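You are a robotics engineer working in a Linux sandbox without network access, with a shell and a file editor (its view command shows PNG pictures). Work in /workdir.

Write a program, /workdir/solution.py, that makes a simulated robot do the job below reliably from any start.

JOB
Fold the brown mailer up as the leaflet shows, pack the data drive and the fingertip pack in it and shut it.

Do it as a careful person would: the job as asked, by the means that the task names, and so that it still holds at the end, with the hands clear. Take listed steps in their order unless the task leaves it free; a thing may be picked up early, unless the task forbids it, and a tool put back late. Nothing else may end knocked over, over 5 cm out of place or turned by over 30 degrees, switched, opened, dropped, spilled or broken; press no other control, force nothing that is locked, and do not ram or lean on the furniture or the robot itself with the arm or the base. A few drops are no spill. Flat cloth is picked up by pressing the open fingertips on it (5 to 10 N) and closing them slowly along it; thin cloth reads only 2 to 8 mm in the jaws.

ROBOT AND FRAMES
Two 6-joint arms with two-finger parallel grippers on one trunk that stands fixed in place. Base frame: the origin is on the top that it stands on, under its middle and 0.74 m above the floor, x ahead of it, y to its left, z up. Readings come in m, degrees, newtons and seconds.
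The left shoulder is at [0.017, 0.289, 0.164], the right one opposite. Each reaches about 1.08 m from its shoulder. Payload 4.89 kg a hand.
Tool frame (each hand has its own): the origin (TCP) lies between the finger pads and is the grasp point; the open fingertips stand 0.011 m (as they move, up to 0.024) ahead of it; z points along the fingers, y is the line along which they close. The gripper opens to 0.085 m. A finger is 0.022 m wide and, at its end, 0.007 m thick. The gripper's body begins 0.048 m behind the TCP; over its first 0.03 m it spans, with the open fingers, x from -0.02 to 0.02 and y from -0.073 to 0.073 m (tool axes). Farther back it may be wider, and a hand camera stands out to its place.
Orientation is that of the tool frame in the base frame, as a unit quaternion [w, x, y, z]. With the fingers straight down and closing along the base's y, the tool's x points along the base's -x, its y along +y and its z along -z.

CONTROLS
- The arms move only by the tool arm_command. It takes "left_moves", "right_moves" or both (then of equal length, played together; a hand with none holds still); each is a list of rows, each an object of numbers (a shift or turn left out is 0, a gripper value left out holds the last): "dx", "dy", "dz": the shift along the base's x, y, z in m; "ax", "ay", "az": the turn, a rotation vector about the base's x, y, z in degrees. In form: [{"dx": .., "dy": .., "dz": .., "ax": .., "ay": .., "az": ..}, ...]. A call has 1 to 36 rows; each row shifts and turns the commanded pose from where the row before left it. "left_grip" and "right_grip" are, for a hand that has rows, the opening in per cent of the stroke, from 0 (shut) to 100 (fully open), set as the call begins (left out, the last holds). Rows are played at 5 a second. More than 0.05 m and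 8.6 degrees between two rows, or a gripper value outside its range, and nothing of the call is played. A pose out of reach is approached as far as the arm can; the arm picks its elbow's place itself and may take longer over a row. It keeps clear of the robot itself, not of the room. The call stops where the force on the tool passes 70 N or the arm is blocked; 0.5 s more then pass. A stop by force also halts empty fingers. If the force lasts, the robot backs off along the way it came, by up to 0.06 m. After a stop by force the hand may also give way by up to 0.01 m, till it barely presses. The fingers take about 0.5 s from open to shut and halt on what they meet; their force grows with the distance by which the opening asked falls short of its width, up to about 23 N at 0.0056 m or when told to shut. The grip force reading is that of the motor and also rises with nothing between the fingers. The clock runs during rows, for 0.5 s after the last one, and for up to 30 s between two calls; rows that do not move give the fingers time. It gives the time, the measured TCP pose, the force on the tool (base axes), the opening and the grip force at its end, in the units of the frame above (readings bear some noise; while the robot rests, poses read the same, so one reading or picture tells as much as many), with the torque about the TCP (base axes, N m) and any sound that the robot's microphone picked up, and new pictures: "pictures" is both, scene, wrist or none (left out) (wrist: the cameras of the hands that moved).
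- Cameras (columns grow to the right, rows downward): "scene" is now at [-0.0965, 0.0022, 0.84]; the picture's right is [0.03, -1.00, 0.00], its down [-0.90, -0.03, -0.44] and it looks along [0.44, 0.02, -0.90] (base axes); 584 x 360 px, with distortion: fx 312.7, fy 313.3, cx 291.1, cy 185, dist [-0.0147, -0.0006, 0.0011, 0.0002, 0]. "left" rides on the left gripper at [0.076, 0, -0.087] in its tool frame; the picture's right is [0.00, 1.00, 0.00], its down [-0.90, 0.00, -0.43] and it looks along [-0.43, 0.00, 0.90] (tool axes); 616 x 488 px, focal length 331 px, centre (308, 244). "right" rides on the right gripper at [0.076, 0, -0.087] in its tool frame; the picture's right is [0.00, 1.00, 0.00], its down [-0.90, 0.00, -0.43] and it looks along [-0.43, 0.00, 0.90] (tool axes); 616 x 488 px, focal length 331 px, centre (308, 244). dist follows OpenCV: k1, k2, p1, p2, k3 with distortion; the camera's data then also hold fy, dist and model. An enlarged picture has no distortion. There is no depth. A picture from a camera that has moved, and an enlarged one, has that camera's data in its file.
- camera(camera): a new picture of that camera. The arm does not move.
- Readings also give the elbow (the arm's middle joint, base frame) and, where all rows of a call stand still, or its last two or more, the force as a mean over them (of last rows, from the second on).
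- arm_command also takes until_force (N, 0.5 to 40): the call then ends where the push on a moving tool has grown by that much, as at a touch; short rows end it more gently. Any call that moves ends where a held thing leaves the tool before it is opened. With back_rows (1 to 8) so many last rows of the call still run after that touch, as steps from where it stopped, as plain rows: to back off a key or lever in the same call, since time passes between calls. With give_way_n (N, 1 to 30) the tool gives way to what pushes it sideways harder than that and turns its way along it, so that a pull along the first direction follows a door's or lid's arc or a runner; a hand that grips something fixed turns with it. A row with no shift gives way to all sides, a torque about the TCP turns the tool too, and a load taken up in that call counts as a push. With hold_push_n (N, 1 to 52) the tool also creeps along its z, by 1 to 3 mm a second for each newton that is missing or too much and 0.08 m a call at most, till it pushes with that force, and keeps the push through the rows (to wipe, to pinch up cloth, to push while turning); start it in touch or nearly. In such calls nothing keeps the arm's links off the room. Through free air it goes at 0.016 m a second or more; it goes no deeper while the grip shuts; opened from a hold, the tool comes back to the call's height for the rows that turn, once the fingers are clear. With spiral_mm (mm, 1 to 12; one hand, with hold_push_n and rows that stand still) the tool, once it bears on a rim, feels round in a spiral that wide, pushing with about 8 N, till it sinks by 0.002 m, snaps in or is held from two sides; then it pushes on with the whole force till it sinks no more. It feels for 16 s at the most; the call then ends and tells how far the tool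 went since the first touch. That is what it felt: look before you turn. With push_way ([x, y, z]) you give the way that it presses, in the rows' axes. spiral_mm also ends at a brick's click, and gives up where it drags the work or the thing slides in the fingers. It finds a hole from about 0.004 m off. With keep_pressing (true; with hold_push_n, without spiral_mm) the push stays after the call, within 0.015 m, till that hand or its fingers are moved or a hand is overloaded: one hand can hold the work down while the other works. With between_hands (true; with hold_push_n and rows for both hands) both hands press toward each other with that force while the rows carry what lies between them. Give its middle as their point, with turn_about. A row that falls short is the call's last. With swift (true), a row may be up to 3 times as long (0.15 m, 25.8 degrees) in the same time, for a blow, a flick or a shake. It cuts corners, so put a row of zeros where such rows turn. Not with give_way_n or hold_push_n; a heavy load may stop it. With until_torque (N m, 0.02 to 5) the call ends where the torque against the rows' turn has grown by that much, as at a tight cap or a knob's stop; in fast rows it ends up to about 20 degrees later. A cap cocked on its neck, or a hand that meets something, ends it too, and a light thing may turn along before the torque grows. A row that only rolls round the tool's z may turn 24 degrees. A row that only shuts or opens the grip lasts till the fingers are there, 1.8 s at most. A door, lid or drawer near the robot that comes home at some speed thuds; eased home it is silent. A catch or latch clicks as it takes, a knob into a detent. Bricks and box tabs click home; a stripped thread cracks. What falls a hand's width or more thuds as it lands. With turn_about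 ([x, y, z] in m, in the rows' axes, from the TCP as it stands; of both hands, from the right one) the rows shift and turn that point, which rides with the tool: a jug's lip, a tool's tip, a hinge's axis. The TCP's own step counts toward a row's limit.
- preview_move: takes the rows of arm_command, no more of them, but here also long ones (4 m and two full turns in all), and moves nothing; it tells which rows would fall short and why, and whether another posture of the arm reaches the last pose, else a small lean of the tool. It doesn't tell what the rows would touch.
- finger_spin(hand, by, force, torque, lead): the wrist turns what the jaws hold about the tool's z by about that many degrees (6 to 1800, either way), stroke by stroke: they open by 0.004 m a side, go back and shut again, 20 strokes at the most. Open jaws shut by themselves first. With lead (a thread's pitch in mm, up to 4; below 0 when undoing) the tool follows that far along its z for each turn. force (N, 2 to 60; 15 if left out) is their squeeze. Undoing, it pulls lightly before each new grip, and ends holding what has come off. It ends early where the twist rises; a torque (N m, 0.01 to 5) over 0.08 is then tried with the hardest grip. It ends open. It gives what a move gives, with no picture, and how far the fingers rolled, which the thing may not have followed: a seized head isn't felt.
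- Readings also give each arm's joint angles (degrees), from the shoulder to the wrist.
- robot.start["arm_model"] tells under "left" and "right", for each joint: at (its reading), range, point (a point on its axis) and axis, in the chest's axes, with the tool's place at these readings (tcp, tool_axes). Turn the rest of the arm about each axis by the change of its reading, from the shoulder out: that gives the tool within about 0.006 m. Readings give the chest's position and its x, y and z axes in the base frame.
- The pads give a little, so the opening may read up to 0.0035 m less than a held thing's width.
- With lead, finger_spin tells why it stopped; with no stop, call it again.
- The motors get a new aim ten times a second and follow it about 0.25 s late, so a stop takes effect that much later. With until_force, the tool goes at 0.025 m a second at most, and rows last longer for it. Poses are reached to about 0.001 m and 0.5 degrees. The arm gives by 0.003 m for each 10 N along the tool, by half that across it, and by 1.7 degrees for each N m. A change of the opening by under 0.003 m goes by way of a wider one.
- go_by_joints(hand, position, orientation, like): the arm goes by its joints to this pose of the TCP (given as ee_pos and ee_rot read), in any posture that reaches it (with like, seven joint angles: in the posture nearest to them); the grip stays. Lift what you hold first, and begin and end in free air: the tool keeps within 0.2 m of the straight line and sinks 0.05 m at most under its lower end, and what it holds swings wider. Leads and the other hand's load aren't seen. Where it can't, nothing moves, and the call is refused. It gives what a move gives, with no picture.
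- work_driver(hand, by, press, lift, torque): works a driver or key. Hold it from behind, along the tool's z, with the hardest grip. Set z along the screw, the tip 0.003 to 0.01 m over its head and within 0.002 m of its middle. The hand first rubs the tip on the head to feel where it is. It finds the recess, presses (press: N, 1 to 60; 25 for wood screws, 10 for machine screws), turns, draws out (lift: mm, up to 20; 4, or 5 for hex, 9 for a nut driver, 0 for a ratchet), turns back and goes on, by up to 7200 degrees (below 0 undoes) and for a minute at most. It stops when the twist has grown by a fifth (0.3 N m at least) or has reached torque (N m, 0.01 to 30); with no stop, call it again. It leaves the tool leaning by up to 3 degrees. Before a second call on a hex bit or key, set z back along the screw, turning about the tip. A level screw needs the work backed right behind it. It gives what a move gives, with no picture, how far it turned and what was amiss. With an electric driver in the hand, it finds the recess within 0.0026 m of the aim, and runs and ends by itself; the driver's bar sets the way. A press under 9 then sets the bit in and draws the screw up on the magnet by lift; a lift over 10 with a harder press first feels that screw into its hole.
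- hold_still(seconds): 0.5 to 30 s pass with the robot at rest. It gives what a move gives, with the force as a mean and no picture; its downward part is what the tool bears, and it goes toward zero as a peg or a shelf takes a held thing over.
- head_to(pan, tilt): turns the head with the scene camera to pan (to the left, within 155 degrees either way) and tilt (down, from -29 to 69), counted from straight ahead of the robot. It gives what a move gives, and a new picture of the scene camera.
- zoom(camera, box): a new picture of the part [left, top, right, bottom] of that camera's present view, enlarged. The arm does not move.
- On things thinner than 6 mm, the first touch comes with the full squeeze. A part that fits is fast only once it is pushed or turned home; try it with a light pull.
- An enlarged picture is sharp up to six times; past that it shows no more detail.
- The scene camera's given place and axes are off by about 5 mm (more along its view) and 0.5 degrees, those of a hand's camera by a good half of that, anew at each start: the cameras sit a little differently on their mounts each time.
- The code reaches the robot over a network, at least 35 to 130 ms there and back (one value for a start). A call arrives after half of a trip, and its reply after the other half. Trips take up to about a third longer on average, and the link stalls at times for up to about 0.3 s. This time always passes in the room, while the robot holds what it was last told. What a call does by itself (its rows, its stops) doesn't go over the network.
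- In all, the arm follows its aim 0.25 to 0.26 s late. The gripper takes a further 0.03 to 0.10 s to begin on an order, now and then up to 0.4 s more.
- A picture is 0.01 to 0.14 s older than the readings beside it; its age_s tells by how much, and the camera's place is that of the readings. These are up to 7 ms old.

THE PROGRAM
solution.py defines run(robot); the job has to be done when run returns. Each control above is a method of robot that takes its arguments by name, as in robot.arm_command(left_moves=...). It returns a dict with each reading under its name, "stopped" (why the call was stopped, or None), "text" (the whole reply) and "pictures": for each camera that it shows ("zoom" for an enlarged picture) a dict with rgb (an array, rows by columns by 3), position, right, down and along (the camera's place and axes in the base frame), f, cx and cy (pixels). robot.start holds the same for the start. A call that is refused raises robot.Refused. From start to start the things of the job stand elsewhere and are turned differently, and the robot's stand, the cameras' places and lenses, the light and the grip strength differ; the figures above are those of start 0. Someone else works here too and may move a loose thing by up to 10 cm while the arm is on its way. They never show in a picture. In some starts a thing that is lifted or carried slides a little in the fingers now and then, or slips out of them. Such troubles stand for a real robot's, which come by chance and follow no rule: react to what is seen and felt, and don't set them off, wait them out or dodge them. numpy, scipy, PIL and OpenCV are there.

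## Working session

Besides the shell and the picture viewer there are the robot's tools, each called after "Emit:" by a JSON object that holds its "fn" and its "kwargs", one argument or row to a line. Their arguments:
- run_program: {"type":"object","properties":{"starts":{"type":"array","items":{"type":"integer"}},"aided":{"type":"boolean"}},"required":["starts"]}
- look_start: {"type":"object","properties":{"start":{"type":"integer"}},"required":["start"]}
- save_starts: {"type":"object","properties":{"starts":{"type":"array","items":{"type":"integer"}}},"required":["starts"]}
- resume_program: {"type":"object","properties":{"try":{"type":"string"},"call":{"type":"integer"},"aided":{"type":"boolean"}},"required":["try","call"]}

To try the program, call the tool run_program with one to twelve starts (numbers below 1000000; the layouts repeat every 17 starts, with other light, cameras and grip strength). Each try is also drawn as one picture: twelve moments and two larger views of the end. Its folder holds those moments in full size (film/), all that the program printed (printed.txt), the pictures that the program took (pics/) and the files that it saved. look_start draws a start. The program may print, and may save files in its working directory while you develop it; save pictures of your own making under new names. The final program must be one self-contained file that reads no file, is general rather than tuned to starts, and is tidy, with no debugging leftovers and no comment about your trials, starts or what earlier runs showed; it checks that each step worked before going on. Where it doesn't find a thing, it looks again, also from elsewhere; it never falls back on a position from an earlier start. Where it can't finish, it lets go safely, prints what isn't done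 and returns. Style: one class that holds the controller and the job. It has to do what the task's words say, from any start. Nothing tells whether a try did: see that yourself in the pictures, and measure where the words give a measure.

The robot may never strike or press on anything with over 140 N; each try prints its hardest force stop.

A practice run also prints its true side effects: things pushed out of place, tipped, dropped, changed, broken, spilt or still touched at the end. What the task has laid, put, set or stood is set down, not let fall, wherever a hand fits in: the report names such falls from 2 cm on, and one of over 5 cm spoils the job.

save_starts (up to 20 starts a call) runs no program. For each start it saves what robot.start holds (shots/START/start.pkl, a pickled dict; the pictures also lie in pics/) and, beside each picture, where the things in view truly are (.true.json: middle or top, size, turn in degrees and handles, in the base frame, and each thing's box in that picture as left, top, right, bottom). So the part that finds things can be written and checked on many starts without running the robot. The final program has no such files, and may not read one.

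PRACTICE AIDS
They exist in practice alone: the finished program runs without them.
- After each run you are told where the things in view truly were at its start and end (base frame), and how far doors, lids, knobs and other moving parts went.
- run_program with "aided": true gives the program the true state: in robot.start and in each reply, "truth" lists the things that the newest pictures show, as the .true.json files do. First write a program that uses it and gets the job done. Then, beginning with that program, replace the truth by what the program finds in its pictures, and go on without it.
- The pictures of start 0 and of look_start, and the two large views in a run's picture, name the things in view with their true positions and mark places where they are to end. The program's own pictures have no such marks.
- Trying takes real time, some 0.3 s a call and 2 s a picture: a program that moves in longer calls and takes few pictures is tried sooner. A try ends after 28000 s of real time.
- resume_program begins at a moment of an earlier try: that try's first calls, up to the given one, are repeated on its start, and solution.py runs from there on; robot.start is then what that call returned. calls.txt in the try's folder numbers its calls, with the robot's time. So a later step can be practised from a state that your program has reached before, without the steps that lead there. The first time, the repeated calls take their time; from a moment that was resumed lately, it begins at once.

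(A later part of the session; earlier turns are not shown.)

```bash
cd /workdir; cat src/50_control.py; ls runs | tail -20
```

```text
# ---------------------------------------------------------------- the controller and the job

class MailerJob:
    """A step that goes wrong raises RuntimeError; the hands are then cleared and the step begins anew."""

    def __init__(self, robot):
        self.robot = robot
        self.reply = robot.start
        self.aim = {hand: self.measured(hand) for hand in HAND}
        self.gap = {hand: self.opening(hand) for hand in HAND}
        self.white = {}
        self.camera_error = {camera: np.zeros(6) for camera in ('scene', 'left', 'right')}
        self.scene = None
        self.edge = None
        self.place = vec(280, 0, 0)
        self.fold = {('outer', LEFT): 0, ('outer', RIGHT): 0}
        self.first_side = LEFT
        self.items = {}
        self.packed = {}
        self.tried_grasps = []
        self.clicks = 0

    # ------------------------------------------------------------ moving

    def call(self, control, **arguments):
        self.reply = getattr(self.robot, control)(**arguments)
        self.clicks += self.reply['text'].count('click')

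    def measured(self, hand):
        w, x, y, z = self.reply[HAND[hand] + '_ee_rot']
        return np.array(self.reply[HAND[hand] + '_ee_pos']) * 1000, Rot.from_quat([x, y, z, w])

    def opening(self, hand):
        return self.reply[HAND[hand] + '_finger_gap'] * 1000

    def force(self, hand):
        return np.array(self.reply[HAND[hand] + '_force'])

    def wait(self, seconds):
        self.call('hold_still', seconds=seconds)

    def play(self, paths, gap=None, rest=0, carrying=False, **options):
        """Take hands along paths in the base frame, in step. Tells whether until_force ended the move."""
        length = max(len(path) for path in paths.values()) + rest
        steps = [dict(self.aim)]
        for i in range(length):
            goals = {hand: path[min(i, len(path) - 1)] for hand, path in paths.items()}
            count = max(rows_between(steps[-1][hand], goal) for hand, goal in goals.items())
            parts = [line(steps[-1][hand], goal, count=count) for hand, goal in goals.items()]
            steps += [dict(zip(goals, poses)) for poses in zip(*parts)]
        steps = steps[1:]
        grips = {}
        if gap is not None:
            self.gap.update(dict.fromkeys(paths, gap))
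            grips = {HAND[hand] + '_grip': min(gap / 0.85, 100) for hand in paths}
        while steps:
            batch, steps = steps[:36], steps[36:]
            routes = {hand: [self.aim[hand]] + [step[hand] for step in batch] for hand in paths}
            moves = {HAND[hand] + '_moves': as_rows(route) for hand, route in routes.items()}
            self.call('arm_command', **moves, **grips, **options)
            self.aim.update(batch[-1])
            grips = {}
            stop = self.reply['stopped']
            lag = max(np.linalg.norm(self.measured(hand)[0] - self.aim[hand][0]) for hand in paths)
            if not stop and lag < 25 and 'out of reach' not in self.reply['text']:
                continue
            for hand, route in routes.items():
                row, self.aim[hand] = nearest_on(route, self.measured(hand))
                if "lies on the row's line" not in self.reply['text']:
                    self.aim[hand] = self.measured(hand)
            if stop and 'as was asked' in stop:
                return True
            if not stop or 'left the tool' not in stop or carrying:
                raise RuntimeError(stop or 'a pose is out of reach')
            return self.play({hand: [step[hand] for step in batch[row:] + steps] for hand in paths}, **options)
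        return False

    def follow(self, hand, poses, **options):
        """Along poses in the box frame."""
        return self.play({hand: [to_base(self.place, pose) for pose in poses]}, **options)

    def sweep(self, hand, pose_at, start, end, step, **options):
        return self.follow(hand, [pose_at(angle) for angle in span(start, end, step)], **options)

    def reach(self, hand, pose, step=40, count=None, **options):
        """Straight to a pose in the box frame."""
        return self.play({hand: line(self.aim[hand], to_base(self.place, pose), step, count)}, **options)

    def reach_both(self, goals, step=40, **options):
        """Both hands straight to poses in the base frame."""
        count = max(len(line(self.aim[hand], goal, step)) for hand, goal in goals.items())
        self.play({hand: line(self.aim[hand], goal, count=count) for hand, goal in goals.items()}, **options)

    def swing_both(self, goals, **options):
        count = max(len(swing(hand, self.aim[hand], goal)) for hand, goal in goals.items())
        self.play({hand: swing(hand, self.aim[hand], goal, count) for hand, goal in goals.items()}, **options)

    def swing_to(self, hand, pose, **options):
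        """Through free air to a pose in the box frame."""
        self.play({hand: swing(hand, self.aim[hand], to_base(self.place, pose))}, **options)
        self.true_up(hand)

    def true_up(self, hand):
        """Stops leave the robot's commanded pose a little off the one kept here; in free air that shows."""
        error = np.linalg.norm(self.measured(hand)[0] - self.aim[hand][0])
        if error > 2:
            self.aim[hand] = line(self.aim[hand], self.measured(hand), count=2)[int(error > 4)]

    def shift(self, hand, u, v, z, **options):
        return self.reach(hand, shifted(to_box(self.place, self.aim[hand]), u, v, z), **options)

    def withdraw(self, hand, distance, **options):
        self.play({hand: line(self.aim[hand], withdrawn(self.aim[hand], distance))}, **options)

    def grip(self, hand, gap, rest=0):
        self.play({hand: [self.aim[hand]] * 3}, gap, rest)

    def let_go(self, hand, distance=80):
        self.grip(hand, max(self.gap[hand], 50))
        self.withdraw(hand, distance)

    def holds(self, hand, width):
        return width - 8 < self.opening(hand) < width + 22

    def check_pinch(self, hand):
        if not 1 < self.opening(hand) < 6:
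            raise RuntimeError(f'the {HAND[hand]} hand has no hold of the card')

    def pinch(self, hand, pose):
        """Feel the way in along the fingers to a pose in the box frame, and shut the jaws on the card."""
        if self.reach(hand, pose, until_force=8):
            raise RuntimeError(f'the {HAND[hand]} hand meets the card too early')
        self.grip(hand, 0, rest=1)
        self.check_pinch(hand)

    def carry(self, hands, goal):
        """Slide the mailer, which these hands hold, to the place goal."""
        places = [self.place] + sliding(self.place, goal, 12, 4)
        self.play({hand: [to_base(place, to_box(self.place, self.aim[hand])) for place in places] for hand in hands},
                  rest=1)
        self.place = goal
        for hand in hands:
            self.check_pinch(hand)

    # ------------------------------------------------------------ finding ways

    def spheres(self, hand, pose=None):
        return np.vstack(arm_model(hand, pose or self.aim[hand], self.gap[hand])[1])

    def obstacles(self, mailer=None, besides=None):
        """The standing panels of the mailer (as it is, unless given) and the things that lie about."""
        plates = [plate for name, plate in (mailer or mailer_plates(self.place, self.fold)).items()
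                  if name[0] not in ('ear', 'top', 'inner') and plate_corners(plate)[:, 2].max() > 10]
        return plates + [item_plates(name, place)[name] for name, place in self.items.items()
                         if name != besides and name not in self.packed]

    def way(self, hand, goal):
        return route(hand, self.aim[hand], goal, 85, self.spheres(-hand), self.obstacles(), self.edge)

    def travel(self, hand, goal, gap=None):
        """Round whatever is in the way to a pose in the base frame."""
        path = self.way(hand, goal)
        if path is None:
            raise RuntimeError(f'the {HAND[hand]} arm finds no free way')
        self.play({hand: path}, gap)

    def park(self, hand):
        self.travel(hand, parked(hand), gap=85)
        self.true_up(hand)

    def clear_hands(self):
        """Let go of the card, back out along the fingers and park."""
        busy = [hand for hand in HAND if np.linalg.norm(self.aim[hand][0] - parked(hand)[0]) > 10]
        busy.sort(key=lambda hand: 1 < self.opening(hand) < 6)
        for hand in busy:
            try:
                if self.opening(hand) > 1:
                    self.grip(hand, min(self.opening(hand) + 25, 85))
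                back = withdrawn(self.aim[hand], 70)
                if back[0][2] < 320 and sphere_gap(self.spheres(hand, back), self.spheres(-hand)) > 20:
                    self.withdraw(hand, 70)
            except RuntimeError:
                self.shift(hand, 0, 0, 30)
        for hand in sorted(busy, key=lambda hand: self.way(hand, parked(hand)) is None):
            self.park(hand)

    # ------------------------------------------------------------ looking

    def make_view(self, camera, picture):
        rgb = picture['rgb'].astype(np.float32)
        if camera not in self.white:
            pixels = rgb[::4, ::4].reshape(-1, 3)
            self.white[camera] = np.median(pixels[pixels.min(1) >= np.percentile(pixels.min(1), 80)], 0)
        dist = picture.get('dist')
        view = corrected(dict(camera=camera, position=np.array(picture['position']) * 1000,
                              axes=np.c_[picture['right'], picture['down'], picture['along']],
                              focal=vec(picture['f'], picture.get('fy', picture['f'])),
                              centre=vec(picture['cx'], picture['cy']) - 0.5,
                              dist=np.zeros(5) if dist is None else dist, rgb=rgb / self.white[camera]),
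                         self.camera_error[camera])
        view['clear'] = clear_of(view, np.vstack([MAST[:4]] + [self.spheres(hand) for hand in HAND]))
        return view

    def view(self, camera):
        return self.make_view(camera, self.robot.camera(camera=camera)['pictures'][camera])

    def zoom(self, points, margin):
        """The scene camera's enlarged view of points, with a margin in mm."""
        pixels, scale = project(self.scene, points)
        size = vec(*self.scene['rgb'].shape[1::-1])
        low, high = pixels.min(0) - margin / scale.mean(), pixels.max(0) + margin / scale.mean()
        half = size / 2 * np.clip(((high - low) / size).max(), 0.17, 0.95)
        middle = np.clip((low + high) / 2, half, size - half)
        box = [int(value) for value in (*(middle - half), *(middle + half))]
        return self.make_view('scene', self.robot.zoom(camera='scene', box=box)['pictures']['zoom'])

    def zoom_on(self, place):
        return self.zoom(vec(*place[:2], 0)[None], 130)

    def look(self, hands=(), doubts=()):
        """Find the mailer's place anew, and tell how far that is from the old one.

        Each doubt lists other angles that some creases may have; those that the pictures bear out go into fold.
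        """
        corners = np.vstack([plate_corners(plate) for plate in mailer_plates(self.place, self.fold).values()])
        hand_views = [self.view(HAND[hand]) for hand in hands]
        for margin in (30, 160):
            views = [self.zoom(corners, margin)] + hand_views
            share, place, seen = locate_mailer(views, self.place, self.fold)
            for others in doubts:
                fits = [overlap(views, place, {**seen, **other}) for other in others]
                if max(fits) > overlap(views, place, seen) + 3:
                    self.fold.update(others[int(np.argmax(fits))])
                    share, place, seen = locate_mailer(views, place, self.fold)
            if share > 0.45:
                if share > 0.8 and ('wall', BACK) in seen:
                    self.fold['wall', BACK] = seen['wall', BACK]
                moved, self.place = place - self.place, place
                return np.linalg.norm(moved[:2]) + 3 * abs(moved[2])
        raise RuntimeError('the mailer is not seen')

    def check_place(self, hands=()):
        if self.look(hands) > 15:
            raise RuntimeError('the mailer is not where it was')

    def survey(self):
        """Find the blank, the table's edge and the things; the blank's outline also trues up the cameras."""
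        self.call('head_to', pan=0, tilt=66)
        self.camera_error = dict.fromkeys(self.camera_error, np.zeros(6))
        views = []
        for vantage in ((380, 150, 22, 0), (440, 300, 0, 90)):
            self.swing_both({hand: overview(hand, *vantage) for hand in HAND}, gap=85, rest=2)
            views += [self.view(HAND[hand]) for hand in HAND]
        self.scene = self.make_view('scene', self.robot.camera(camera='scene')['pictures']['scene'])
        views.append(self.zoom(np.array([(x, y, 0.) for x in (-40, 470) for y in (-420, 420)]), 0))
        found, _ = search_place(views[-1:], mailer_probes(views[-1], self.place, {}), np.arange(60, 450, 10),
                                np.arange(-320, 321, 10), np.arange(-180, 180, 4))
        cameras = list(self.camera_error)

        def model(values):
            errors = dict(zip(cameras, values[3:].reshape(3, 6)))
            return [corrected(view, errors[view['camera']]) for view in views], mailer_plates(values[:3], {})

        spread = [50, 50, 20, 4, 4, 8, 0.5, 0.5, 0.5] + [3, 3, 4, 0.3, 0.3, 0.3] * 2
        values, share = fit_outline(model, np.r_[found, np.zeros(18)], spread, 'brown', (30, 18, 8, 3, 3))
        if share < 0.7:
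            raise RuntimeError('the flat blank is not seen')
        views = model(values)[0]
        self.place, self.camera_error = values[:3], dict(zip(cameras, values[3:].reshape(3, 6)))
        self.edge = table_edge(views[-1])
        for name in ITEMS:
            self.spot_item(name, views)
        self.swing_both({hand: parked(hand) for hand in HAND})
        for name in ITEMS:
            if name not in self.items:
                self.find_item(name)

    def spot_item(self, name, views, last=None, least=0.7):
        """Look for a thing in views, near its last place or anywhere on the table; tell whether it is there."""
        if last is None:
            xs, ys = np.arange(-50, self.edge, 6), np.arange(-660, 661, 6)
        else:
            xs, ys = (middle + np.arange(-130, 131, 4) for middle in last[:2])
        for face_up, needed in ((True, least), (False, max(least, 0.75))):
            probes = item_probes(name, face_up)
            results = [search_place([view], probes, xs, ys, np.arange(-90, 90, 10)) for view in views]
            place, score = max(results, key=lambda result: result[1])
            if score >= needed:
                break
        else:
            return False
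        views = [view for view, result in zip(views, results)
                 if result[1] > score - 0.15 and np.linalg.norm(result[0][:2] - place[:2]) < 15]
        self.items[name] = fit_outline(lambda x: (views, item_plates(name, x)), place, [10, 10, 10], ITEMS[name][1],
                                       (6, 3))[0]
        return True

    def find_item(self, name):
        """Look for a thing where it was, then all over the table from one vantage after the other."""
        last = self.items.get(name)
        if last is not None and self.spot_item(name, [self.zoom_on(last)], last, 0.8):
            return
        side = LEFT if last is None or last[1] > 0 else RIGHT
        vantages = [(400, 200, 22, 0), (440, 520, 20, 0), (420, 400, 20, 110), (440, 60, 5, 0), (360, 330, 35, 0)]
        if last is not None and abs(last[1]) > 380:
            vantages.insert(0, vantages.pop(1))
        for vantage in vantages:
            for hand in (side, -side):
                self.travel(hand, overview(hand, *vantage), gap=85)
                half = np.array([(x, hand * y, 0.) for x in (-40, self.edge) for y in (-50, 600)])
                found = self.spot_item(name, [self.view(HAND[hand]), self.zoom(half, 0)])
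                self.park(hand)
                if found:
                    return
        raise RuntimeError(f'the {name} is not seen')

045_start103
045_start106
045_start109
045_start110
045_start111
045_start112
045_start113
045_start114
046_start103
046_start110
047_start103
047_start110
048_start119
048_start121
048_start122
048_start124
048_start125
048_start132
048_start133
048_start134
```

```bash
cd /workdir; cat src/20_pictures.py src/30_arm.py
```

```text
# ---------------------------------------------------------------- pictures
# A view is a dict: camera, position, axes (right, down, along as columns), focal, centre, dist,
# rgb (the table is white at 1) and clear (0 where the robot is in the way).

def corrected(view, error):
    """The view with its camera shifted (mm) and turned (degrees) in its own axes."""
    turn = cv2.Rodrigues(np.radians(error[3:]))[0]
    return dict(view, position=view['position'] + view['axes'] @ error[:3], axes=view['axes'] @ turn)


def project(view, points):
    """Pixels of points, and the size of a pixel at each of them."""
    local = (points - view['position']) @ view['axes']
    depth = np.maximum(local[..., 2], 20)
    x, y = np.clip(local[..., 0] / depth, -3, 3), np.clip(local[..., 1] / depth, -3, 3)
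    k1, k2, p1, p2, k3 = view['dist']
    r2 = np.minimum(x * x + y * y, 3)
    radial = 1 + r2 * (k1 + r2 * (k2 + r2 * k3))
    bent = np.stack([x * radial + 2 * p1 * x * y + p2 * (r2 + 2 * x * x),
                     y * radial + p1 * (r2 + 2 * y * y) + 2 * p2 * x * y], -1)
    return bent * view['focal'] + view['centre'], depth / view['focal'][0]


def sample(image, pixels, outside=0.):
    """The image's values at rows of pixels."""
    return cv2.remap(image, pixels.astype(np.float32), None, cv2.INTER_LINEAR,
                     borderMode=cv2.BORDER_CONSTANT, borderValue=outside)


def clear_of(view, spheres):
    """An image that is 0 where the spheres are seen, else 1."""
    clear = np.ones(view['rgb'].shape[:2], np.float32)
    spheres = spheres[(spheres[:, :3] - view['position']) @ view['axes'][:, 2] > spheres[:, 3] + 20]
    for (x, y), size, radius in zip(*project(view, spheres[:, :3]), spheres[:, 3]):
        cv2.circle(clear, (int(x), int(y)), int((radius + 3) / size), 0, -1)
    return clear


def colour_maps(view, colour):
    """Two images: how surely (-1 to 1) a pixel has the colour, and a level that steps at its edges."""
    if colour not in view:
        rgb = cv2.GaussianBlur(view['rgb'], (0, 0), 0.7)
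        red, green, blue = cv2.split(rgb)
        total = red + green + blue + 0.05
        if colour == 'brown':
            level = red - blue
            sure = np.minimum(level / total - 0.075, (green - blue) / total - 0.035) / 0.035
        elif colour == 'blue':
            level = -red
            sure = ((blue - red) / np.clip(total, 0.7, 1.2) - 0.14) / 0.08
        elif colour == 'dark':
            level = -np.maximum(red, blue)
            bright = cv2.blur(cv2.dilate(cv2.blur(np.maximum(red, blue), (5, 5)), np.ones((61, 61))), (21, 21))
            sure = (0.6 + level / np.maximum(bright, 0.5)) / 0.08
        else:
            level = red
            sure = (red - 0.5) / 0.1
        view[colour] = np.clip(sure, -1, 1) * view['clear'], level
    return view[colour]


def silhouette(view, plates):
    mask = np.zeros(view['rgb'].shape[:2], np.uint8)
    for plate in plates.values():
        pixels = project(view, plate_corners(plate))[0]
        cv2.fillConvexPoly(mask, cv2.convexHull(np.round(pixels * 16).astype(np.int32)), 1, shift=4)
    return mask.astype(np.float32)


def outline_points(view, plates, spacing=4):
    """Points on the plates' outline in a view: their plates' names, their places on them, outward normals."""
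    mask = silhouette(view, plates)
    found = {}
    for name, (turn, offset, outline, thickness) in plates.items():
        local, edge = [], []
        for a, b in zip(outline, np.roll(outline, -1, 0)):
            count = int(np.linalg.norm(b - a) / spacing) + 1
            local += [(*(a + (b - a) * (i + 0.5) / count), 0) for i in range(count)]
            edge += [(*(b - a) / np.linalg.norm(b - a), 0)] * count
        low, edge = np.array(local), np.array(edge)
        high = low + thickness * UP
        at_low, at_high, ahead, middle = (project(view, p @ turn.T + offset)[0] for p in (
            low, high, low + edge, (low + high).mean(0) / 2))
        normal = (ahead - at_low) @ np.array([[0., -1], [1, 0]])
        normal /= np.linalg.norm(normal, axis=1, keepdims=True) + 1e-9
        normal *= np.sign((((at_low + at_high) / 2 - middle) * normal).sum(1))[:, None]
        upper = (((at_high - at_low) * normal).sum(1) > 0)[:, None]
        pixels = np.where(upper, at_high, at_low)
        free = sample(mask, pixels[:, None] + normal[:, None] * vec(2.5, 5)[:, None], 1).max(1) < 0.5
        if free.any():
            found[name] = np.where(upper, high, low)[free], normal[free]
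    return found


def match_edges(view, plates, colour, reach):
    """Pair the plates' outline with the nearest edges of the colour, at most reach mm away.

    Gives the pairs (plate, points on it, normals, pixels) and how many outline points there were.
    """
    sure, level = colour_maps(view, colour)
    pairs, total = [], 0
    for name, (local, normal) in outline_points(view, plates).items():
        pixels, scale = project(view, local @ plates[name][0].T + plates[name][1])
        half = int(2 * max(reach / scale.mean(), 2))
        steps = np.arange(-half - 6, half + 7) / 2
        line = pixels[:, None] + normal[:, None] * steps[:, None]
        is_in, value = sample(sure, line, np.nan), sample(level, line, np.nan)
        middle = np.arange(6, len(steps) - 6)
        step = sum(value[:, middle - k] - value[:, middle + k] for k in (1, 2, 3))
        real = (is_in[:, middle - 6] > 0) & (is_in[:, middle + 6] < 0)
        step = np.nan_to_num(np.where(real, step, 0))
        best = (step * (1 - 0.4 * np.abs(steps[middle]) / steps[middle[-1]])).argmax(1)
        rows = np.flatnonzero((best > 0) & (best < len(middle) - 1))
        before, peak, after = (step[rows, best[rows] + k] for k in (-1, 0, 1))
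        good = (before > 0) & (after > 0)
        shift = np.clip(0.5 * (before - after) / np.minimum(before - 2 * peak + after, -1e-6), -1, 1)
        rows, distance = rows[good], (steps[middle[best[rows]]] + shift / 2)[good]
        total += (np.abs(is_in[:, [half, half + 12]]) > 0).all(1).sum()
        if len(rows):
            pairs.append((name, local[rows], normal[rows], pixels[rows] + normal[rows] * distance[:, None]))
    return pairs, total


def edge_errors(view, plates, pairs):
    errors = [np.zeros(0)]
    for name, local, normal, target in pairs:
        pixels, scale = project(view, local @ plates[name][0].T + plates[name][1])
        errors.append(((pixels - target) * normal).sum(1) * scale)
    return np.concatenate(errors)


def fit_outline(model, guess, spread, colour, reaches):
    """Fit the parameters of model, which gives (views, plates), to the colour's edges.

    Gives the parameters and the share of the outline that then lies on an edge.
    """
    guess, spread = np.array(guess, float), np.array(spread, float)
    values = guess.copy()
    for reach in reaches:
        views, plates = model(values)
        matches = [match_edges(view, plates, colour, reach) for view in views]

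        def errors(trial):
            views, plates = model(trial)
            return np.concatenate([edge_errors(view, plates, pairs) for view, (pairs, _) in zip(views, matches)])

        def softened(trial):
            error, soft = errors(trial), max(reach / 4, 0.7)
            return np.r_[np.sign(error) * np.sqrt(np.log1p((error / soft) ** 2)) * soft / 2, (trial - guess) / spread]

        values = least_squares(softened, values, x_scale=spread, max_nfev=6).x
    return values, (np.abs(errors(values)) < 2).sum() / max(sum(total for _, total in matches), 1)


def overlap(views, place, fold):
    """Area (square cm) of the mailer's silhouette that is card, less the area that is not."""
    plates = mailer_plates(place, fold)
    return sum((silhouette(view, plates) * colour_maps(view, 'brown')[0]).sum() * project(view, plates['floor'][1])[1] ** 2
               for view in views) / 100


def search_place(views, probes, xs, ys, yaws):
    """The place (x, y, yaw) where one of the views best shows the probes' colours, and that score.

    A probe is (colour, 1 to have it or -1 not to, points relative to the place). The score, -1 to 1, is
    midway between the probes' mean and the worst of them; what lies outside a picture counts nothing.
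    """
    def scores(view, grid, yaw, share=slice(None)):
        each = [sign * sample(colour_maps(view, colour)[0],
                              project(view, grid[:, None] + rz(yaw).apply(points[share]))[0]).mean(1)
                for colour, sign, points in probes]
        return (np.mean(each, 0) + np.min(each, 0)) / 2

    grid = np.array([(x, y, 0) for x in xs for y in ys], float)
    best = None, -np.inf
    for view in views:
        rough = sum(scores(view, grid, yaw, slice(i % 7, None, 7)) for i, yaw in enumerate(yaws[::len(yaws) // 9]))
        likely = grid[np.argsort(-rough)[:400]]
        for yaw in yaws:
            score = scores(view, likely, yaw)
            if score.max() > best[1]:
                best = vec(*likely[score.argmax(), :2], yaw), score.max()
    return best


def ring(length, width, z):
    """Points round a rectangle."""
    corners = np.array(rectangle(-length / 2, length / 2, -width / 2, width / 2))
    return np.array([(*(a + (b - a) * f), z) for a, b in zip(corners, np.roll(corners, -1, 0))
                     for f in np.arange(8) / 8])


def item_probes(name, face_up):
    """A thing's colour with the bright table round it. The dark thing has a bright label on its face."""
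    (length, width, height), colour, _ = ITEMS[name]
    around = ring(length + 30, width + 30, height / 2)
    probes = [(colour, 1, ring(length - 9, width - 9, height)), (colour, -1, around), ('bright', 1, around)]
    if colour == 'dark' and face_up:
        probes.append(('bright', 1, ring(30, 22, height)))
    return probes


def mailer_probes(view, place, fold):
    """Points that are card, and points just outside the outline as this view sees it."""
    plates = mailer_plates(place, fold)
    inside, outside = [], []
    for name, (local, normal) in outline_points(view, plates, spacing=15).items():
        points = local @ plates[name][0].T + plates[name][1]
        outward = 10 * normal @ view['axes'][:, :2].T
        inside.append(points - outward)
        outside.append(points + outward)
    return [('brown', sign, rz(-place[2]).apply(np.vstack(points) - vec(*place[:2], 0)))
            for sign, points in ((1, inside), (-1, outside))]


def locate_mailer(views, place, fold):
    """The share of the mailer's outline that is found, its place and its crease angles, from a guess at both.

    Where the guess leads to a poor fit, other leans of the back wall are tried, and then other places.
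    """
    def fit(place, fold):
        values, share = fit_outline(lambda x: (views, mailer_plates(x[:3], dict(zip(fold, x[3:])))),
                                    [*place, *fold.values()], [20, 20, 8] + [3] * len(fold), 'brown', (14, 6, 3))
        return share, values[:3], dict(zip(fold, values[3:]))

    def best_lean(place):
        fits = [fit(place, fold)]
        for change in (-7, 7, -14):
            if fold.get(('wall', BACK)) and max(share for share, _, _ in fits) < 0.88:
                fits.append(fit(place, {**fold, ('wall', BACK): fold['wall', BACK] + change}))
        return max(fits, key=lambda result: result[0])

    nearby = best_lean(place)
    if nearby[0] > 0.7:
        return nearby
    shifts = np.arange(-150, 151, 10)
    found, _ = search_place(views[:1], mailer_probes(views[0], place, fold), place[0] + shifts, place[1] + shifts,
                            place[2] + np.arange(-44, 45, 4))
    return max(nearby, best_lean(found), key=lambda result: result[0])


def inside_box(view, place, name):
    """Where in the box (u, v) a thing lies; None if it isn't there."""
    grid = np.array([[(u, v, 15.) for u in range(-60, 61, 2)] for v in range(-96, 97, 2)])
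    pixels = project(view, grid @ rz(place[2]).as_matrix().T + vec(*place[:2], 0))[0]
    blue, brown = (sample(colour_maps(view, colour)[0], pixels) for colour in ('blue', 'brown'))
    mask = blue > 0 if ITEMS[name][1] == 'blue' else (blue < 0) & (brown < 0)
    mask = cv2.morphologyEx(mask.astype(np.uint8), cv2.MORPH_OPEN, np.ones((3, 3))) > 0
    return grid[mask, :2].mean(0) if 4 * mask.sum() > 0.45 * np.prod(ITEMS[name][0][:2]) else None


def table_edge(view):
    """The x of the table's front edge."""
    xs, ys = np.arange(250., 600), np.arange(-450., 450, 10)
    pixels = project(view, np.array([[(x, y, 0) for x in xs] for y in ys]))[0]
    level = sample(colour_maps(view, 'bright')[1], pixels, np.nan)
    drop = np.nan_to_num(level[:, :-4] - level[:, 4:])
    return xs[np.clip(drop, 0, None).sum(0).argmax()] + 2


# ---------------------------------------------------------------- arm and gripper

def tip_reach(gap):
    """How far the fingertips stand ahead of the TCP."""
    return float(np.interp(gap, [0, 20, 40, 60, 75, 85], [23.8, 23.8, 22.3, 18.9, 14.6, 11]))


def tip_corners(turn, gap=0):
    return turn.apply([(a * 11, b * (gap / 2 + 7), tip_reach(gap)) for a in (1, -1) for b in (1, -1)])


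def with_tip_at(point, turn, gap=0):
    return np.asarray(point, float) - turn.apply(tip_reach(gap) * UP), turn


def touching(point, normal, turn, gap=0):
    """The pose whose fingertips, centred over point, just touch the plane there with this outer normal."""
    corners, normal = tip_corners(turn, gap), np.asarray(normal, float)
    middle = corners.mean(0)
    return np.asarray(point, float) - middle - normal * ((corners - middle) @ normal).min(), turn


def pointing(along, x):
    """The tool's rotation from the way that its fingers point and, roughly, its x axis."""
    along, x = np.asarray(along, float) / np.linalg.norm(along), np.asarray(x, float)
    x = x - along * (x @ along)
    x /= np.linalg.norm(x)
    return Rot.from_matrix(np.c_[x, np.cross(along, x), along])


def leaning(hand, forward=0, outward=0, yaw=90):
    """Fingers down, wrist leant forward and outward; the camera is behind at yaw 0 and outside at 90."""
    return ry(forward) * rx(-hand * outward) * rz(-hand * yaw) * DOWN


def shifted(pose, *shift):
    return pose[0] + vec(*shift), pose[1]


def column(pose, heights):
    return [shifted(pose, 0, 0, height) for height in heights]


def withdrawn(pose, distance):
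    return pose[0] - pose[1].apply(distance * UP), pose[1]


def hinged(pose, point, turn):
    return point + turn.apply(pose[0] - point), turn * pose[1]


def line(start, end, step=40, count=None):
    twist = (end[1] * start[1].inv()).as_rotvec()
    count = count or int(max(np.linalg.norm(end[0] - start[0]) / step, np.degrees(np.linalg.norm(twist)) / 7.5)) + 1
    return [(start[0] + (end[0] - start[0]) * f, Rot.from_rotvec(twist * f) * start[1])
            for f in np.arange(1, count + 1) / count]


def wrist_frame(hand, pose):
    """Shoulder, wrist, and the arm's plane (ahead, aside, down the wrist's link) for a pose in the base frame."""
    along = pose[1].apply(UP)
    shoulder, wrist = vec(60, 420 * hand, 164), pose[0] - 242 * along
    x, y, _ = wrist - shoulder
    pan = np.arctan2(y, x) + hand * np.arcsin(134 / max(np.hypot(x, y), 134))
    ahead, aside = vec(np.cos(pan), np.sin(pan), 0), hand * vec(np.sin(pan), -np.cos(pan), 0)
    pitch = np.arctan2(-along @ ahead, -along[2])
    return shoulder, wrist, ahead, aside, ahead * np.cos(pitch) - UP * np.sin(pitch)


def wrist_roll(hand, pose):
    """The last joint's angle, about the tool's z."""
    link, (x, _, along) = wrist_frame(hand, pose)[-1], pose[1].as_matrix().T
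    return np.degrees(np.arctan2(np.cross(x, link) @ along, -link @ x))


def swing(hand, start, end, count=None):
    """A straight path in the base frame that turns the tool the way that keeps its last joint in range."""
    a, b = start[1].apply(UP), end[1].apply(UP)
    tilt = np.cross(a, b)
    tilt *= np.arctan2(np.linalg.norm(tilt), a @ b) / (np.linalg.norm(tilt) + 1e-9)
    first, last = wrist_roll(hand, start), wrist_roll(hand, end)
    turning = np.degrees(np.linalg.norm(tilt)) + abs(last - first)
    count = count or int(max(np.linalg.norm(end[0] - start[0]) / 40, turning / 7)) + 1
    path = []
    for f in np.arange(1, count + 1) / count:
        position, turn = start[0] + (end[0] - start[0]) * f, Rot.from_rotvec(tilt * f) * start[1]
        path.append((position, turn * rz(first + (last - first) * f - wrist_roll(hand, (position, turn)))))
    return path


def arm_model(hand, pose, gap):
    """Whether the arm can take a pose in the base frame, and the spheres (x, y, z, radius) that then cover
    the upper arm, the lower arm, the gripper and its fingers."""
    shoulder, wrist, ahead, aside, link = wrist_frame(hand, pose)
    along = pose[1].apply(UP)
    cuff = wrist - 100 * link - 134 * aside
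    out = cuff - shoulder
    bend = np.arccos(np.clip((out @ out - 425 ** 2 - 392 ** 2) / (2 * 425 * 392), -1, 1))
    lift = np.arctan2(out @ ahead, out[2]) - np.arctan2(392 * np.sin(bend), 425 + 392 * np.cos(bend))
    nod = np.degrees(lift + bend - np.arctan2(-link[2], link @ ahead))
    reached = (np.hypot(*(wrist - shoulder)[:2]) > 150 and 15 < np.degrees(bend) < 156 and -60 < nod < 265
               and abs(along @ aside) < 0.97 and abs(wrist_roll(hand, pose)) < 170)
    upper = ahead * np.sin(lift) + UP * np.cos(lift)
    elbow = shoulder + 425 * upper

    def on_tool(*point):
        return pose[0] + turn @ point

    tip, half, turn = tip_reach(gap), gap / 2, pose[1].as_matrix()
    upper_arm = rods((shoulder - 140 * UP, shoulder + 20 * UP, 66, 4),
                     (shoulder + 38 * aside, shoulder + 158 * aside, 60, 4),
                     (shoulder + 138 * aside, elbow + 138 * aside, 52, 10),
                     (elbow + 27 * aside, elbow + 147 * aside, 55, 3))
    lower_arm = rods((elbow, cuff, 40, 11), (cuff - 13 * aside, cuff + 127 * aside, 40, 5),
                     (wrist - 110 * link, wrist + 10 * link, 40, 4))
    gripper = rods((wrist - 20 * along, on_tool(0, 0, -105), 40, 6), (on_tool(0, -50, -75), on_tool(0, 50, -75), 20, 5),
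                   (on_tool(80, 0, -98), on_tool(45, 0, -112), 21, 2), (on_tool(-42, 0, -92), on_tool(-42, 0, -110), 20, 2))
    fingers = rods(*[(on_tool(0, s * (half + 3), tip - 10), on_tool(0, s * (half + 22), tip - 55), 11, 6) for s in (1, -1)])
    open_hand = rods((wrist, on_tool(0, 0, -105), 48, 5), (on_tool(0, -59, -55), on_tool(0, 59, -55), 26, 4),
                     (on_tool(0, -46, 0), on_tool(0, 46, 0), 17, 3))
    reached &= sphere_gap(open_hand, upper_arm[:-3]) > 35
    return reached, (upper_arm, lower_arm, gripper, fingers)


def rods(*rods):
    """Rows of spheres, each row given by its two ends, the radius and their number."""
    return np.array([(*(a + (b - a) * i / (count - 1)), radius) for a, b, radius, count in rods for i in range(count)])


def sphere_gap(some, others):
    return (np.linalg.norm(some[:, None, :3] - others[:, :3], axis=-1) - some[:, 3:] - others[:, 3]).min()


MAST = rods((0 * UP, 20 * UP, 50, 2), (60 * UP, 780 * UP, 42, 19))


def clearance(hand, pose, gap, other, plates, edge, load=None):
    """The least room (mm) that an arm has beyond its margins; below 0 where the pose won't do.

    other are the spheres of the other arm, edge is the table's, load a carried thing's spheres in the tool frame.
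    """
    reached, (upper, lower, body, fingers) = arm_model(hand, pose, gap)
    if not reached:
        return -100
    if load is not None:
        fingers = np.vstack([fingers, np.c_[pose[0] + pose[1].apply(load[:, :3]), load[:, 3]]])
    arm = np.vstack([upper[4:], lower, body])

    def above_table(spheres):
        return (np.hypot(np.maximum(spheres[:, 0] - edge, 0), np.maximum(spheres[:, 2], 0)) - spheres[:, 3]).min()

    room = min(sphere_gap(np.vstack([lower[11:], body]), upper[:-3]) - 18, sphere_gap(fingers, upper) - 10,
               sphere_gap(arm, MAST) - 5, sphere_gap(fingers, MAST) - 3, above_table(arm) - 8,
               3 * (above_table(fingers) + 6), sphere_gap(np.vstack([arm, fingers]), other) - 22,
               (arm[:, 0] - arm[:, 3]).min() - (edge - ROOM_DEPTH) - 25)
    for plate in plates:
        if room > -20:
            room = min(room, (plate_distance(plate, arm[:, :3]) - arm[:, 3]).min() - 4,
                       (plate_distance(plate, fingers[:, :3]) - fingers[:, 3]).min())
    return room


def path_clearance(hand, path, *surroundings):
    room = np.inf
    for pose in path[::-1]:
        room = min(room, clearance(hand, pose, *surroundings))
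        if room < 0:
            break
    return room


def route(hand, start, end, *surroundings):
    """A free path in the base frame: straight, or by a point further up or out. None if there is none.

    From a start that is itself too near something, the path may not come any nearer.
    """
    least = min(clearance(hand, start, *surroundings) - 3, 0)
    direct = swing(hand, start, end)
    middle = swing(hand, start, end, 2)[0]
    detours = [[shifted(start, x, 0, z)] for x, z in ((0, 70), (70, 30))]
    detours += [[shifted(middle, x, hand * y, z)] for x, y, z in ((60, 0, 40), (130, 0, 60), (60, 0, 160), (200, 60, 160))]
    detours += [[shifted(start, x, 0, z), shifted(end, x, 0, z)] for x, z in ((0, 120), (100, 100), (60, 220))]
    detours += [[(vec(x, hand * y, z), parked(hand)[1])] for x, y, z in itertools.product((400, 520), (0, 150, -150), (200, 330))]
    for stops in [[]] + detours:
        stops = [start, *stops, end]
        path = direct if len(stops) == 2 else [pose for a, b in zip(stops, stops[1:]) for pose in swing(hand, a, b)]
        if all(clearance(hand, pose, *surroundings) >= (least if i < 4 else 0) for i, pose in enumerate(path)):
            return path
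    return None


def parked(hand):
    """Out of the way, with the hand's camera on the mailer."""
    return vec(430, 320 * hand, 260), leaning(hand, 12, 22)


def overview(hand, x, y, lean, yaw):
    return vec(x, y * hand, 285), leaning(hand, lean, 0, yaw)


def rows_between(start, end):
    turn = np.degrees((end[1] * start[1].inv()).magnitude())
    return int(max(np.linalg.norm(end[0] - start[0]) / 48, turn / 8.4)) + 1


def alike(one, other):
    return np.linalg.norm(one[0] - other[0]) < 10 and np.degrees((one[1] * other[1].inv()).magnitude()) < 4


def as_rows(poses):
    steps = [np.r_[(b[0] - a[0]) / 1000, np.degrees((b[1] * a[1].inv()).as_rotvec())] for a, b in zip(poses, poses[1:])]
    return [dict(zip(('dx', 'dy', 'dz', 'ax', 'ay', 'az'), step.tolist())) for step in steps]


def nearest_on(poses, pose):
    """The row of a path, and the pose within it, that are nearest to a pose."""
    fine = [(row, between) for row, (a, b) in enumerate(zip(poses, poses[1:])) for between in [a] + line(a, b, 0.3)]
    return min(fine, key=lambda entry: np.linalg.norm(entry[1][0] - pose[0]))
```

```bash
cd /workdir; grep -n -E " P |tuck_in|shut_lid|crease_tuck|While" runs/048_start134/log.txt | cut -c1-220
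```

```text
creep saturates: rest=0.595*max after ~8 s hold (130->77).
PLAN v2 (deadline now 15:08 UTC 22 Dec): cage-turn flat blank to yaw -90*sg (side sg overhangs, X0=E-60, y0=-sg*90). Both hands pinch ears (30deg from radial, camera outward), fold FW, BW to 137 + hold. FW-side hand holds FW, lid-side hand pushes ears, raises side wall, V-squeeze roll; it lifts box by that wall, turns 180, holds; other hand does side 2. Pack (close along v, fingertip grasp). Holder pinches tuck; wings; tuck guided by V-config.
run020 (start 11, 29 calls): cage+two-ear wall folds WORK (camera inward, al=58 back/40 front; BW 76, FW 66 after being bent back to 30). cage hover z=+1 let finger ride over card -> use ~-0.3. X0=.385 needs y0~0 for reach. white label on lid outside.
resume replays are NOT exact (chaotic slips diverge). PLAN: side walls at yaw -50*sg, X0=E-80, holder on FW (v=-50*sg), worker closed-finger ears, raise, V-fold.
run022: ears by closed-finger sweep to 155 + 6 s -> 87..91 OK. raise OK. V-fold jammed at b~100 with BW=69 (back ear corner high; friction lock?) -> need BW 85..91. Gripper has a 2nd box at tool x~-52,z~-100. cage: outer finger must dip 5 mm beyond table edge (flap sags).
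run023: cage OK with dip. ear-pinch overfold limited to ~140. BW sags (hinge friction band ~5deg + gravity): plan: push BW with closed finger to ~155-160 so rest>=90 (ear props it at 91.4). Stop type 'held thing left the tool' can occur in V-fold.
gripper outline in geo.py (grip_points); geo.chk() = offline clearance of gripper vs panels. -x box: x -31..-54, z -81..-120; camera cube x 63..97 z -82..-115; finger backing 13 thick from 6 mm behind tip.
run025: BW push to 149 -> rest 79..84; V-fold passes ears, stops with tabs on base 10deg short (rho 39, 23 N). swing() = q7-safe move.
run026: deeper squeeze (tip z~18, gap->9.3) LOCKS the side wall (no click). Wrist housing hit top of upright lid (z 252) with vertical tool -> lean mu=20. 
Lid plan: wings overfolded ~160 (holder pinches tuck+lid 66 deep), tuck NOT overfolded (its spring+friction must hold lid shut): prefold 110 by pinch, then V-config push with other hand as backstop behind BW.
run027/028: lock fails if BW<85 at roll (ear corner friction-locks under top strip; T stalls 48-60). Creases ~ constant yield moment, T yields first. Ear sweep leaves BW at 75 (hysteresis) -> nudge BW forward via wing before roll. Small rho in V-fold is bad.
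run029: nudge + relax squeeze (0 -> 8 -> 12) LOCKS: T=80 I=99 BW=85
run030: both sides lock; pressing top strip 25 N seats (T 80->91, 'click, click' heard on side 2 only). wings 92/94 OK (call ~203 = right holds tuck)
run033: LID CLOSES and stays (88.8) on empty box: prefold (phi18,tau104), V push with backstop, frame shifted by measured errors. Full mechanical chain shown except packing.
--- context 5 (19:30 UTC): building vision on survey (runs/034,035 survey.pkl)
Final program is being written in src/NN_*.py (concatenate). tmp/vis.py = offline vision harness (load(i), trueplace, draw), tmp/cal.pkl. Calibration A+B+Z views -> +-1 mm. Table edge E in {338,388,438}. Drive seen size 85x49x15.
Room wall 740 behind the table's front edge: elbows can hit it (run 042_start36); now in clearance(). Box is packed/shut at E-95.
38:While packing the data drive: the data drive caught on something on its way down
66:#336 736s L shut_lid:1568 [368.   0.   1.] moved [ 7. -1.  0.] err [-0. -1.  0.] q0.96 tuck60 lid1 BW91
67:#340 742s L tuck_in:1603 [368.   0.   1.] moved [ 0.  0. -0.] err [-0. -1.  0.] q0.96 
68:#343 749s P push_on:1598 off [ 0.  1. -0.] lid14 tuck97 FW88 BW91 W+92 W-91 [-1.  0.  0.] [ 0. -0.  5.]
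69:#349 759s P push_on:1598 off [11. -0. -3.] lid8 tuck129 FW88 BW91 W+92 W-91 [-2.  0.  2.] [ 1. -0.  2.]
70:#351 763s P push_on:1598 off [17. -1. -4.] lid2 tuck72 FW88 BW91 W+92 W-91 [-1. -0.  0.] [ 0. -0.  1.]
71:#353 766s P tuck_in:1617 off [17. -1. -4.] lid2 tuck72 FW88 BW91 W+92 W-91 [-0.  1.  0.] [-0.  0.  0.]
72:#358 774s P shut_lid:1576 off [17. -1. -4.] lid-3 FW88 BW91 W+92 [-0. -1.  0.] [1. 0. 1.]
73:#366 793s L shut_lid:1583 [348.  10.   0.] moved [-18.  10.  -1.] err [ 0. -1.  0.] q0.86 tuck57/0 lid->0 tuck->0
74:While shutting the lid: the lid does not stay shut
75:#369 793s L shut_lid:1563 [348.  10.   0.] moved [-0. -0. -0.] err [ 0. -1.  0.] q0.96  tuck->58
77:#376 831s L tuck_in:1603 [348.  10.   0.] moved [-0. -0. -0.] err [ 0. -1.  0.] q0.96 
78:#379 838s P push_on:1598 off [ 1.  1. -0.] lid11 tuck104 FW88 BW91 W+92 W-91 [-0.  1. -0.] [0. 0. 4.]
79:#385 848s P push_on:1598 off [16. -2. -4.] lid2 tuck96 FW88 BW91 W+92 W-91 [-2. -1. -0.] [ 1. -0.  2.]
80:#387 852s P push_on:1598 off [16. -2. -4.] lid2 tuck74 FW88 BW91 W+92 W-91 [-1.  0.  0.] [0. 1. 1.]
81:#389 855s P tuck_in:1617 off [16. -2. -4.] lid2 tuck74 FW88 BW91 W+92 W-91 [-0.  0.  1.] [-0.  0.  0.]
82:#394 863s P shut_lid:1576 off [16. -2. -4.] lid-3 tuck73 FW88 BW91 W+92 W-91 [-0. -1. -1.] [ 0. -0. -0.]
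83:#402 883s L shut_lid:1583 [338.  20.  -2.] moved [-9.  9. -2.] err [-1. -0. -1.] q0.93  lid->3 tuck->58
84:While shutting the lid: the lid does not stay shut
85:#405 883s L shut_lid:1563 [338.  20.  -2.] moved [ 0.  0. -0.] err [-1. -0. -1.] q0.93 
87:#412 901s L tuck_in:1603 [338.  19.  -2.] moved [ 0. -0. -0.] err [-1. -1. -1.] q0.95 
88:#415 908s P push_on:1598 off [1. 1. 1.] lid11 tuck102 FW88 BW91 W+92 W-90 [-0.  1. -0.] [-1. -0.  4.]
89:While shutting the lid: the left arm finds no free way
90:#421 914s L shut_lid:1563 [338.  20.  -2.] moved [0. 0. 0.] err [-1. -0. -1.] q0.87 tuck74 lid1
91:#425 925s L tuck_in:1603 [338.  19.  -2.] moved [ 0. -0. -0.] err [-1. -1. -1.] q0.82 lid0/22
92:#428 934s P push_on:1598 off [-0.  2.  1.] lid-2 tuck100 FW88 BW91 W+92 W-90 [-1.  0.  0.] [1. 0. 2.]
93:While shutting the lid: the left arm finds no free way
94:#434 940s L shut_lid:1563 [337.  19.  -2.] moved [-1. -0.  0.] err [ 0. -1.  0.] q0.84 
95:#438 952s L tuck_in:1603 [337.  19.  -2.] moved [ 0. -0. -0.] err [ 0. -1.  0.] q0.79 tuck71/83 lid-1/22
96:#441 960s P push_on:1598 off [-0.  1. -0.] lid-1 tuck70 FW88 BW91 W+92 W-90 [-0. -0. -0.] [-0.  0. -0.]
97:While shutting the lid: the left arm finds no free way
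```

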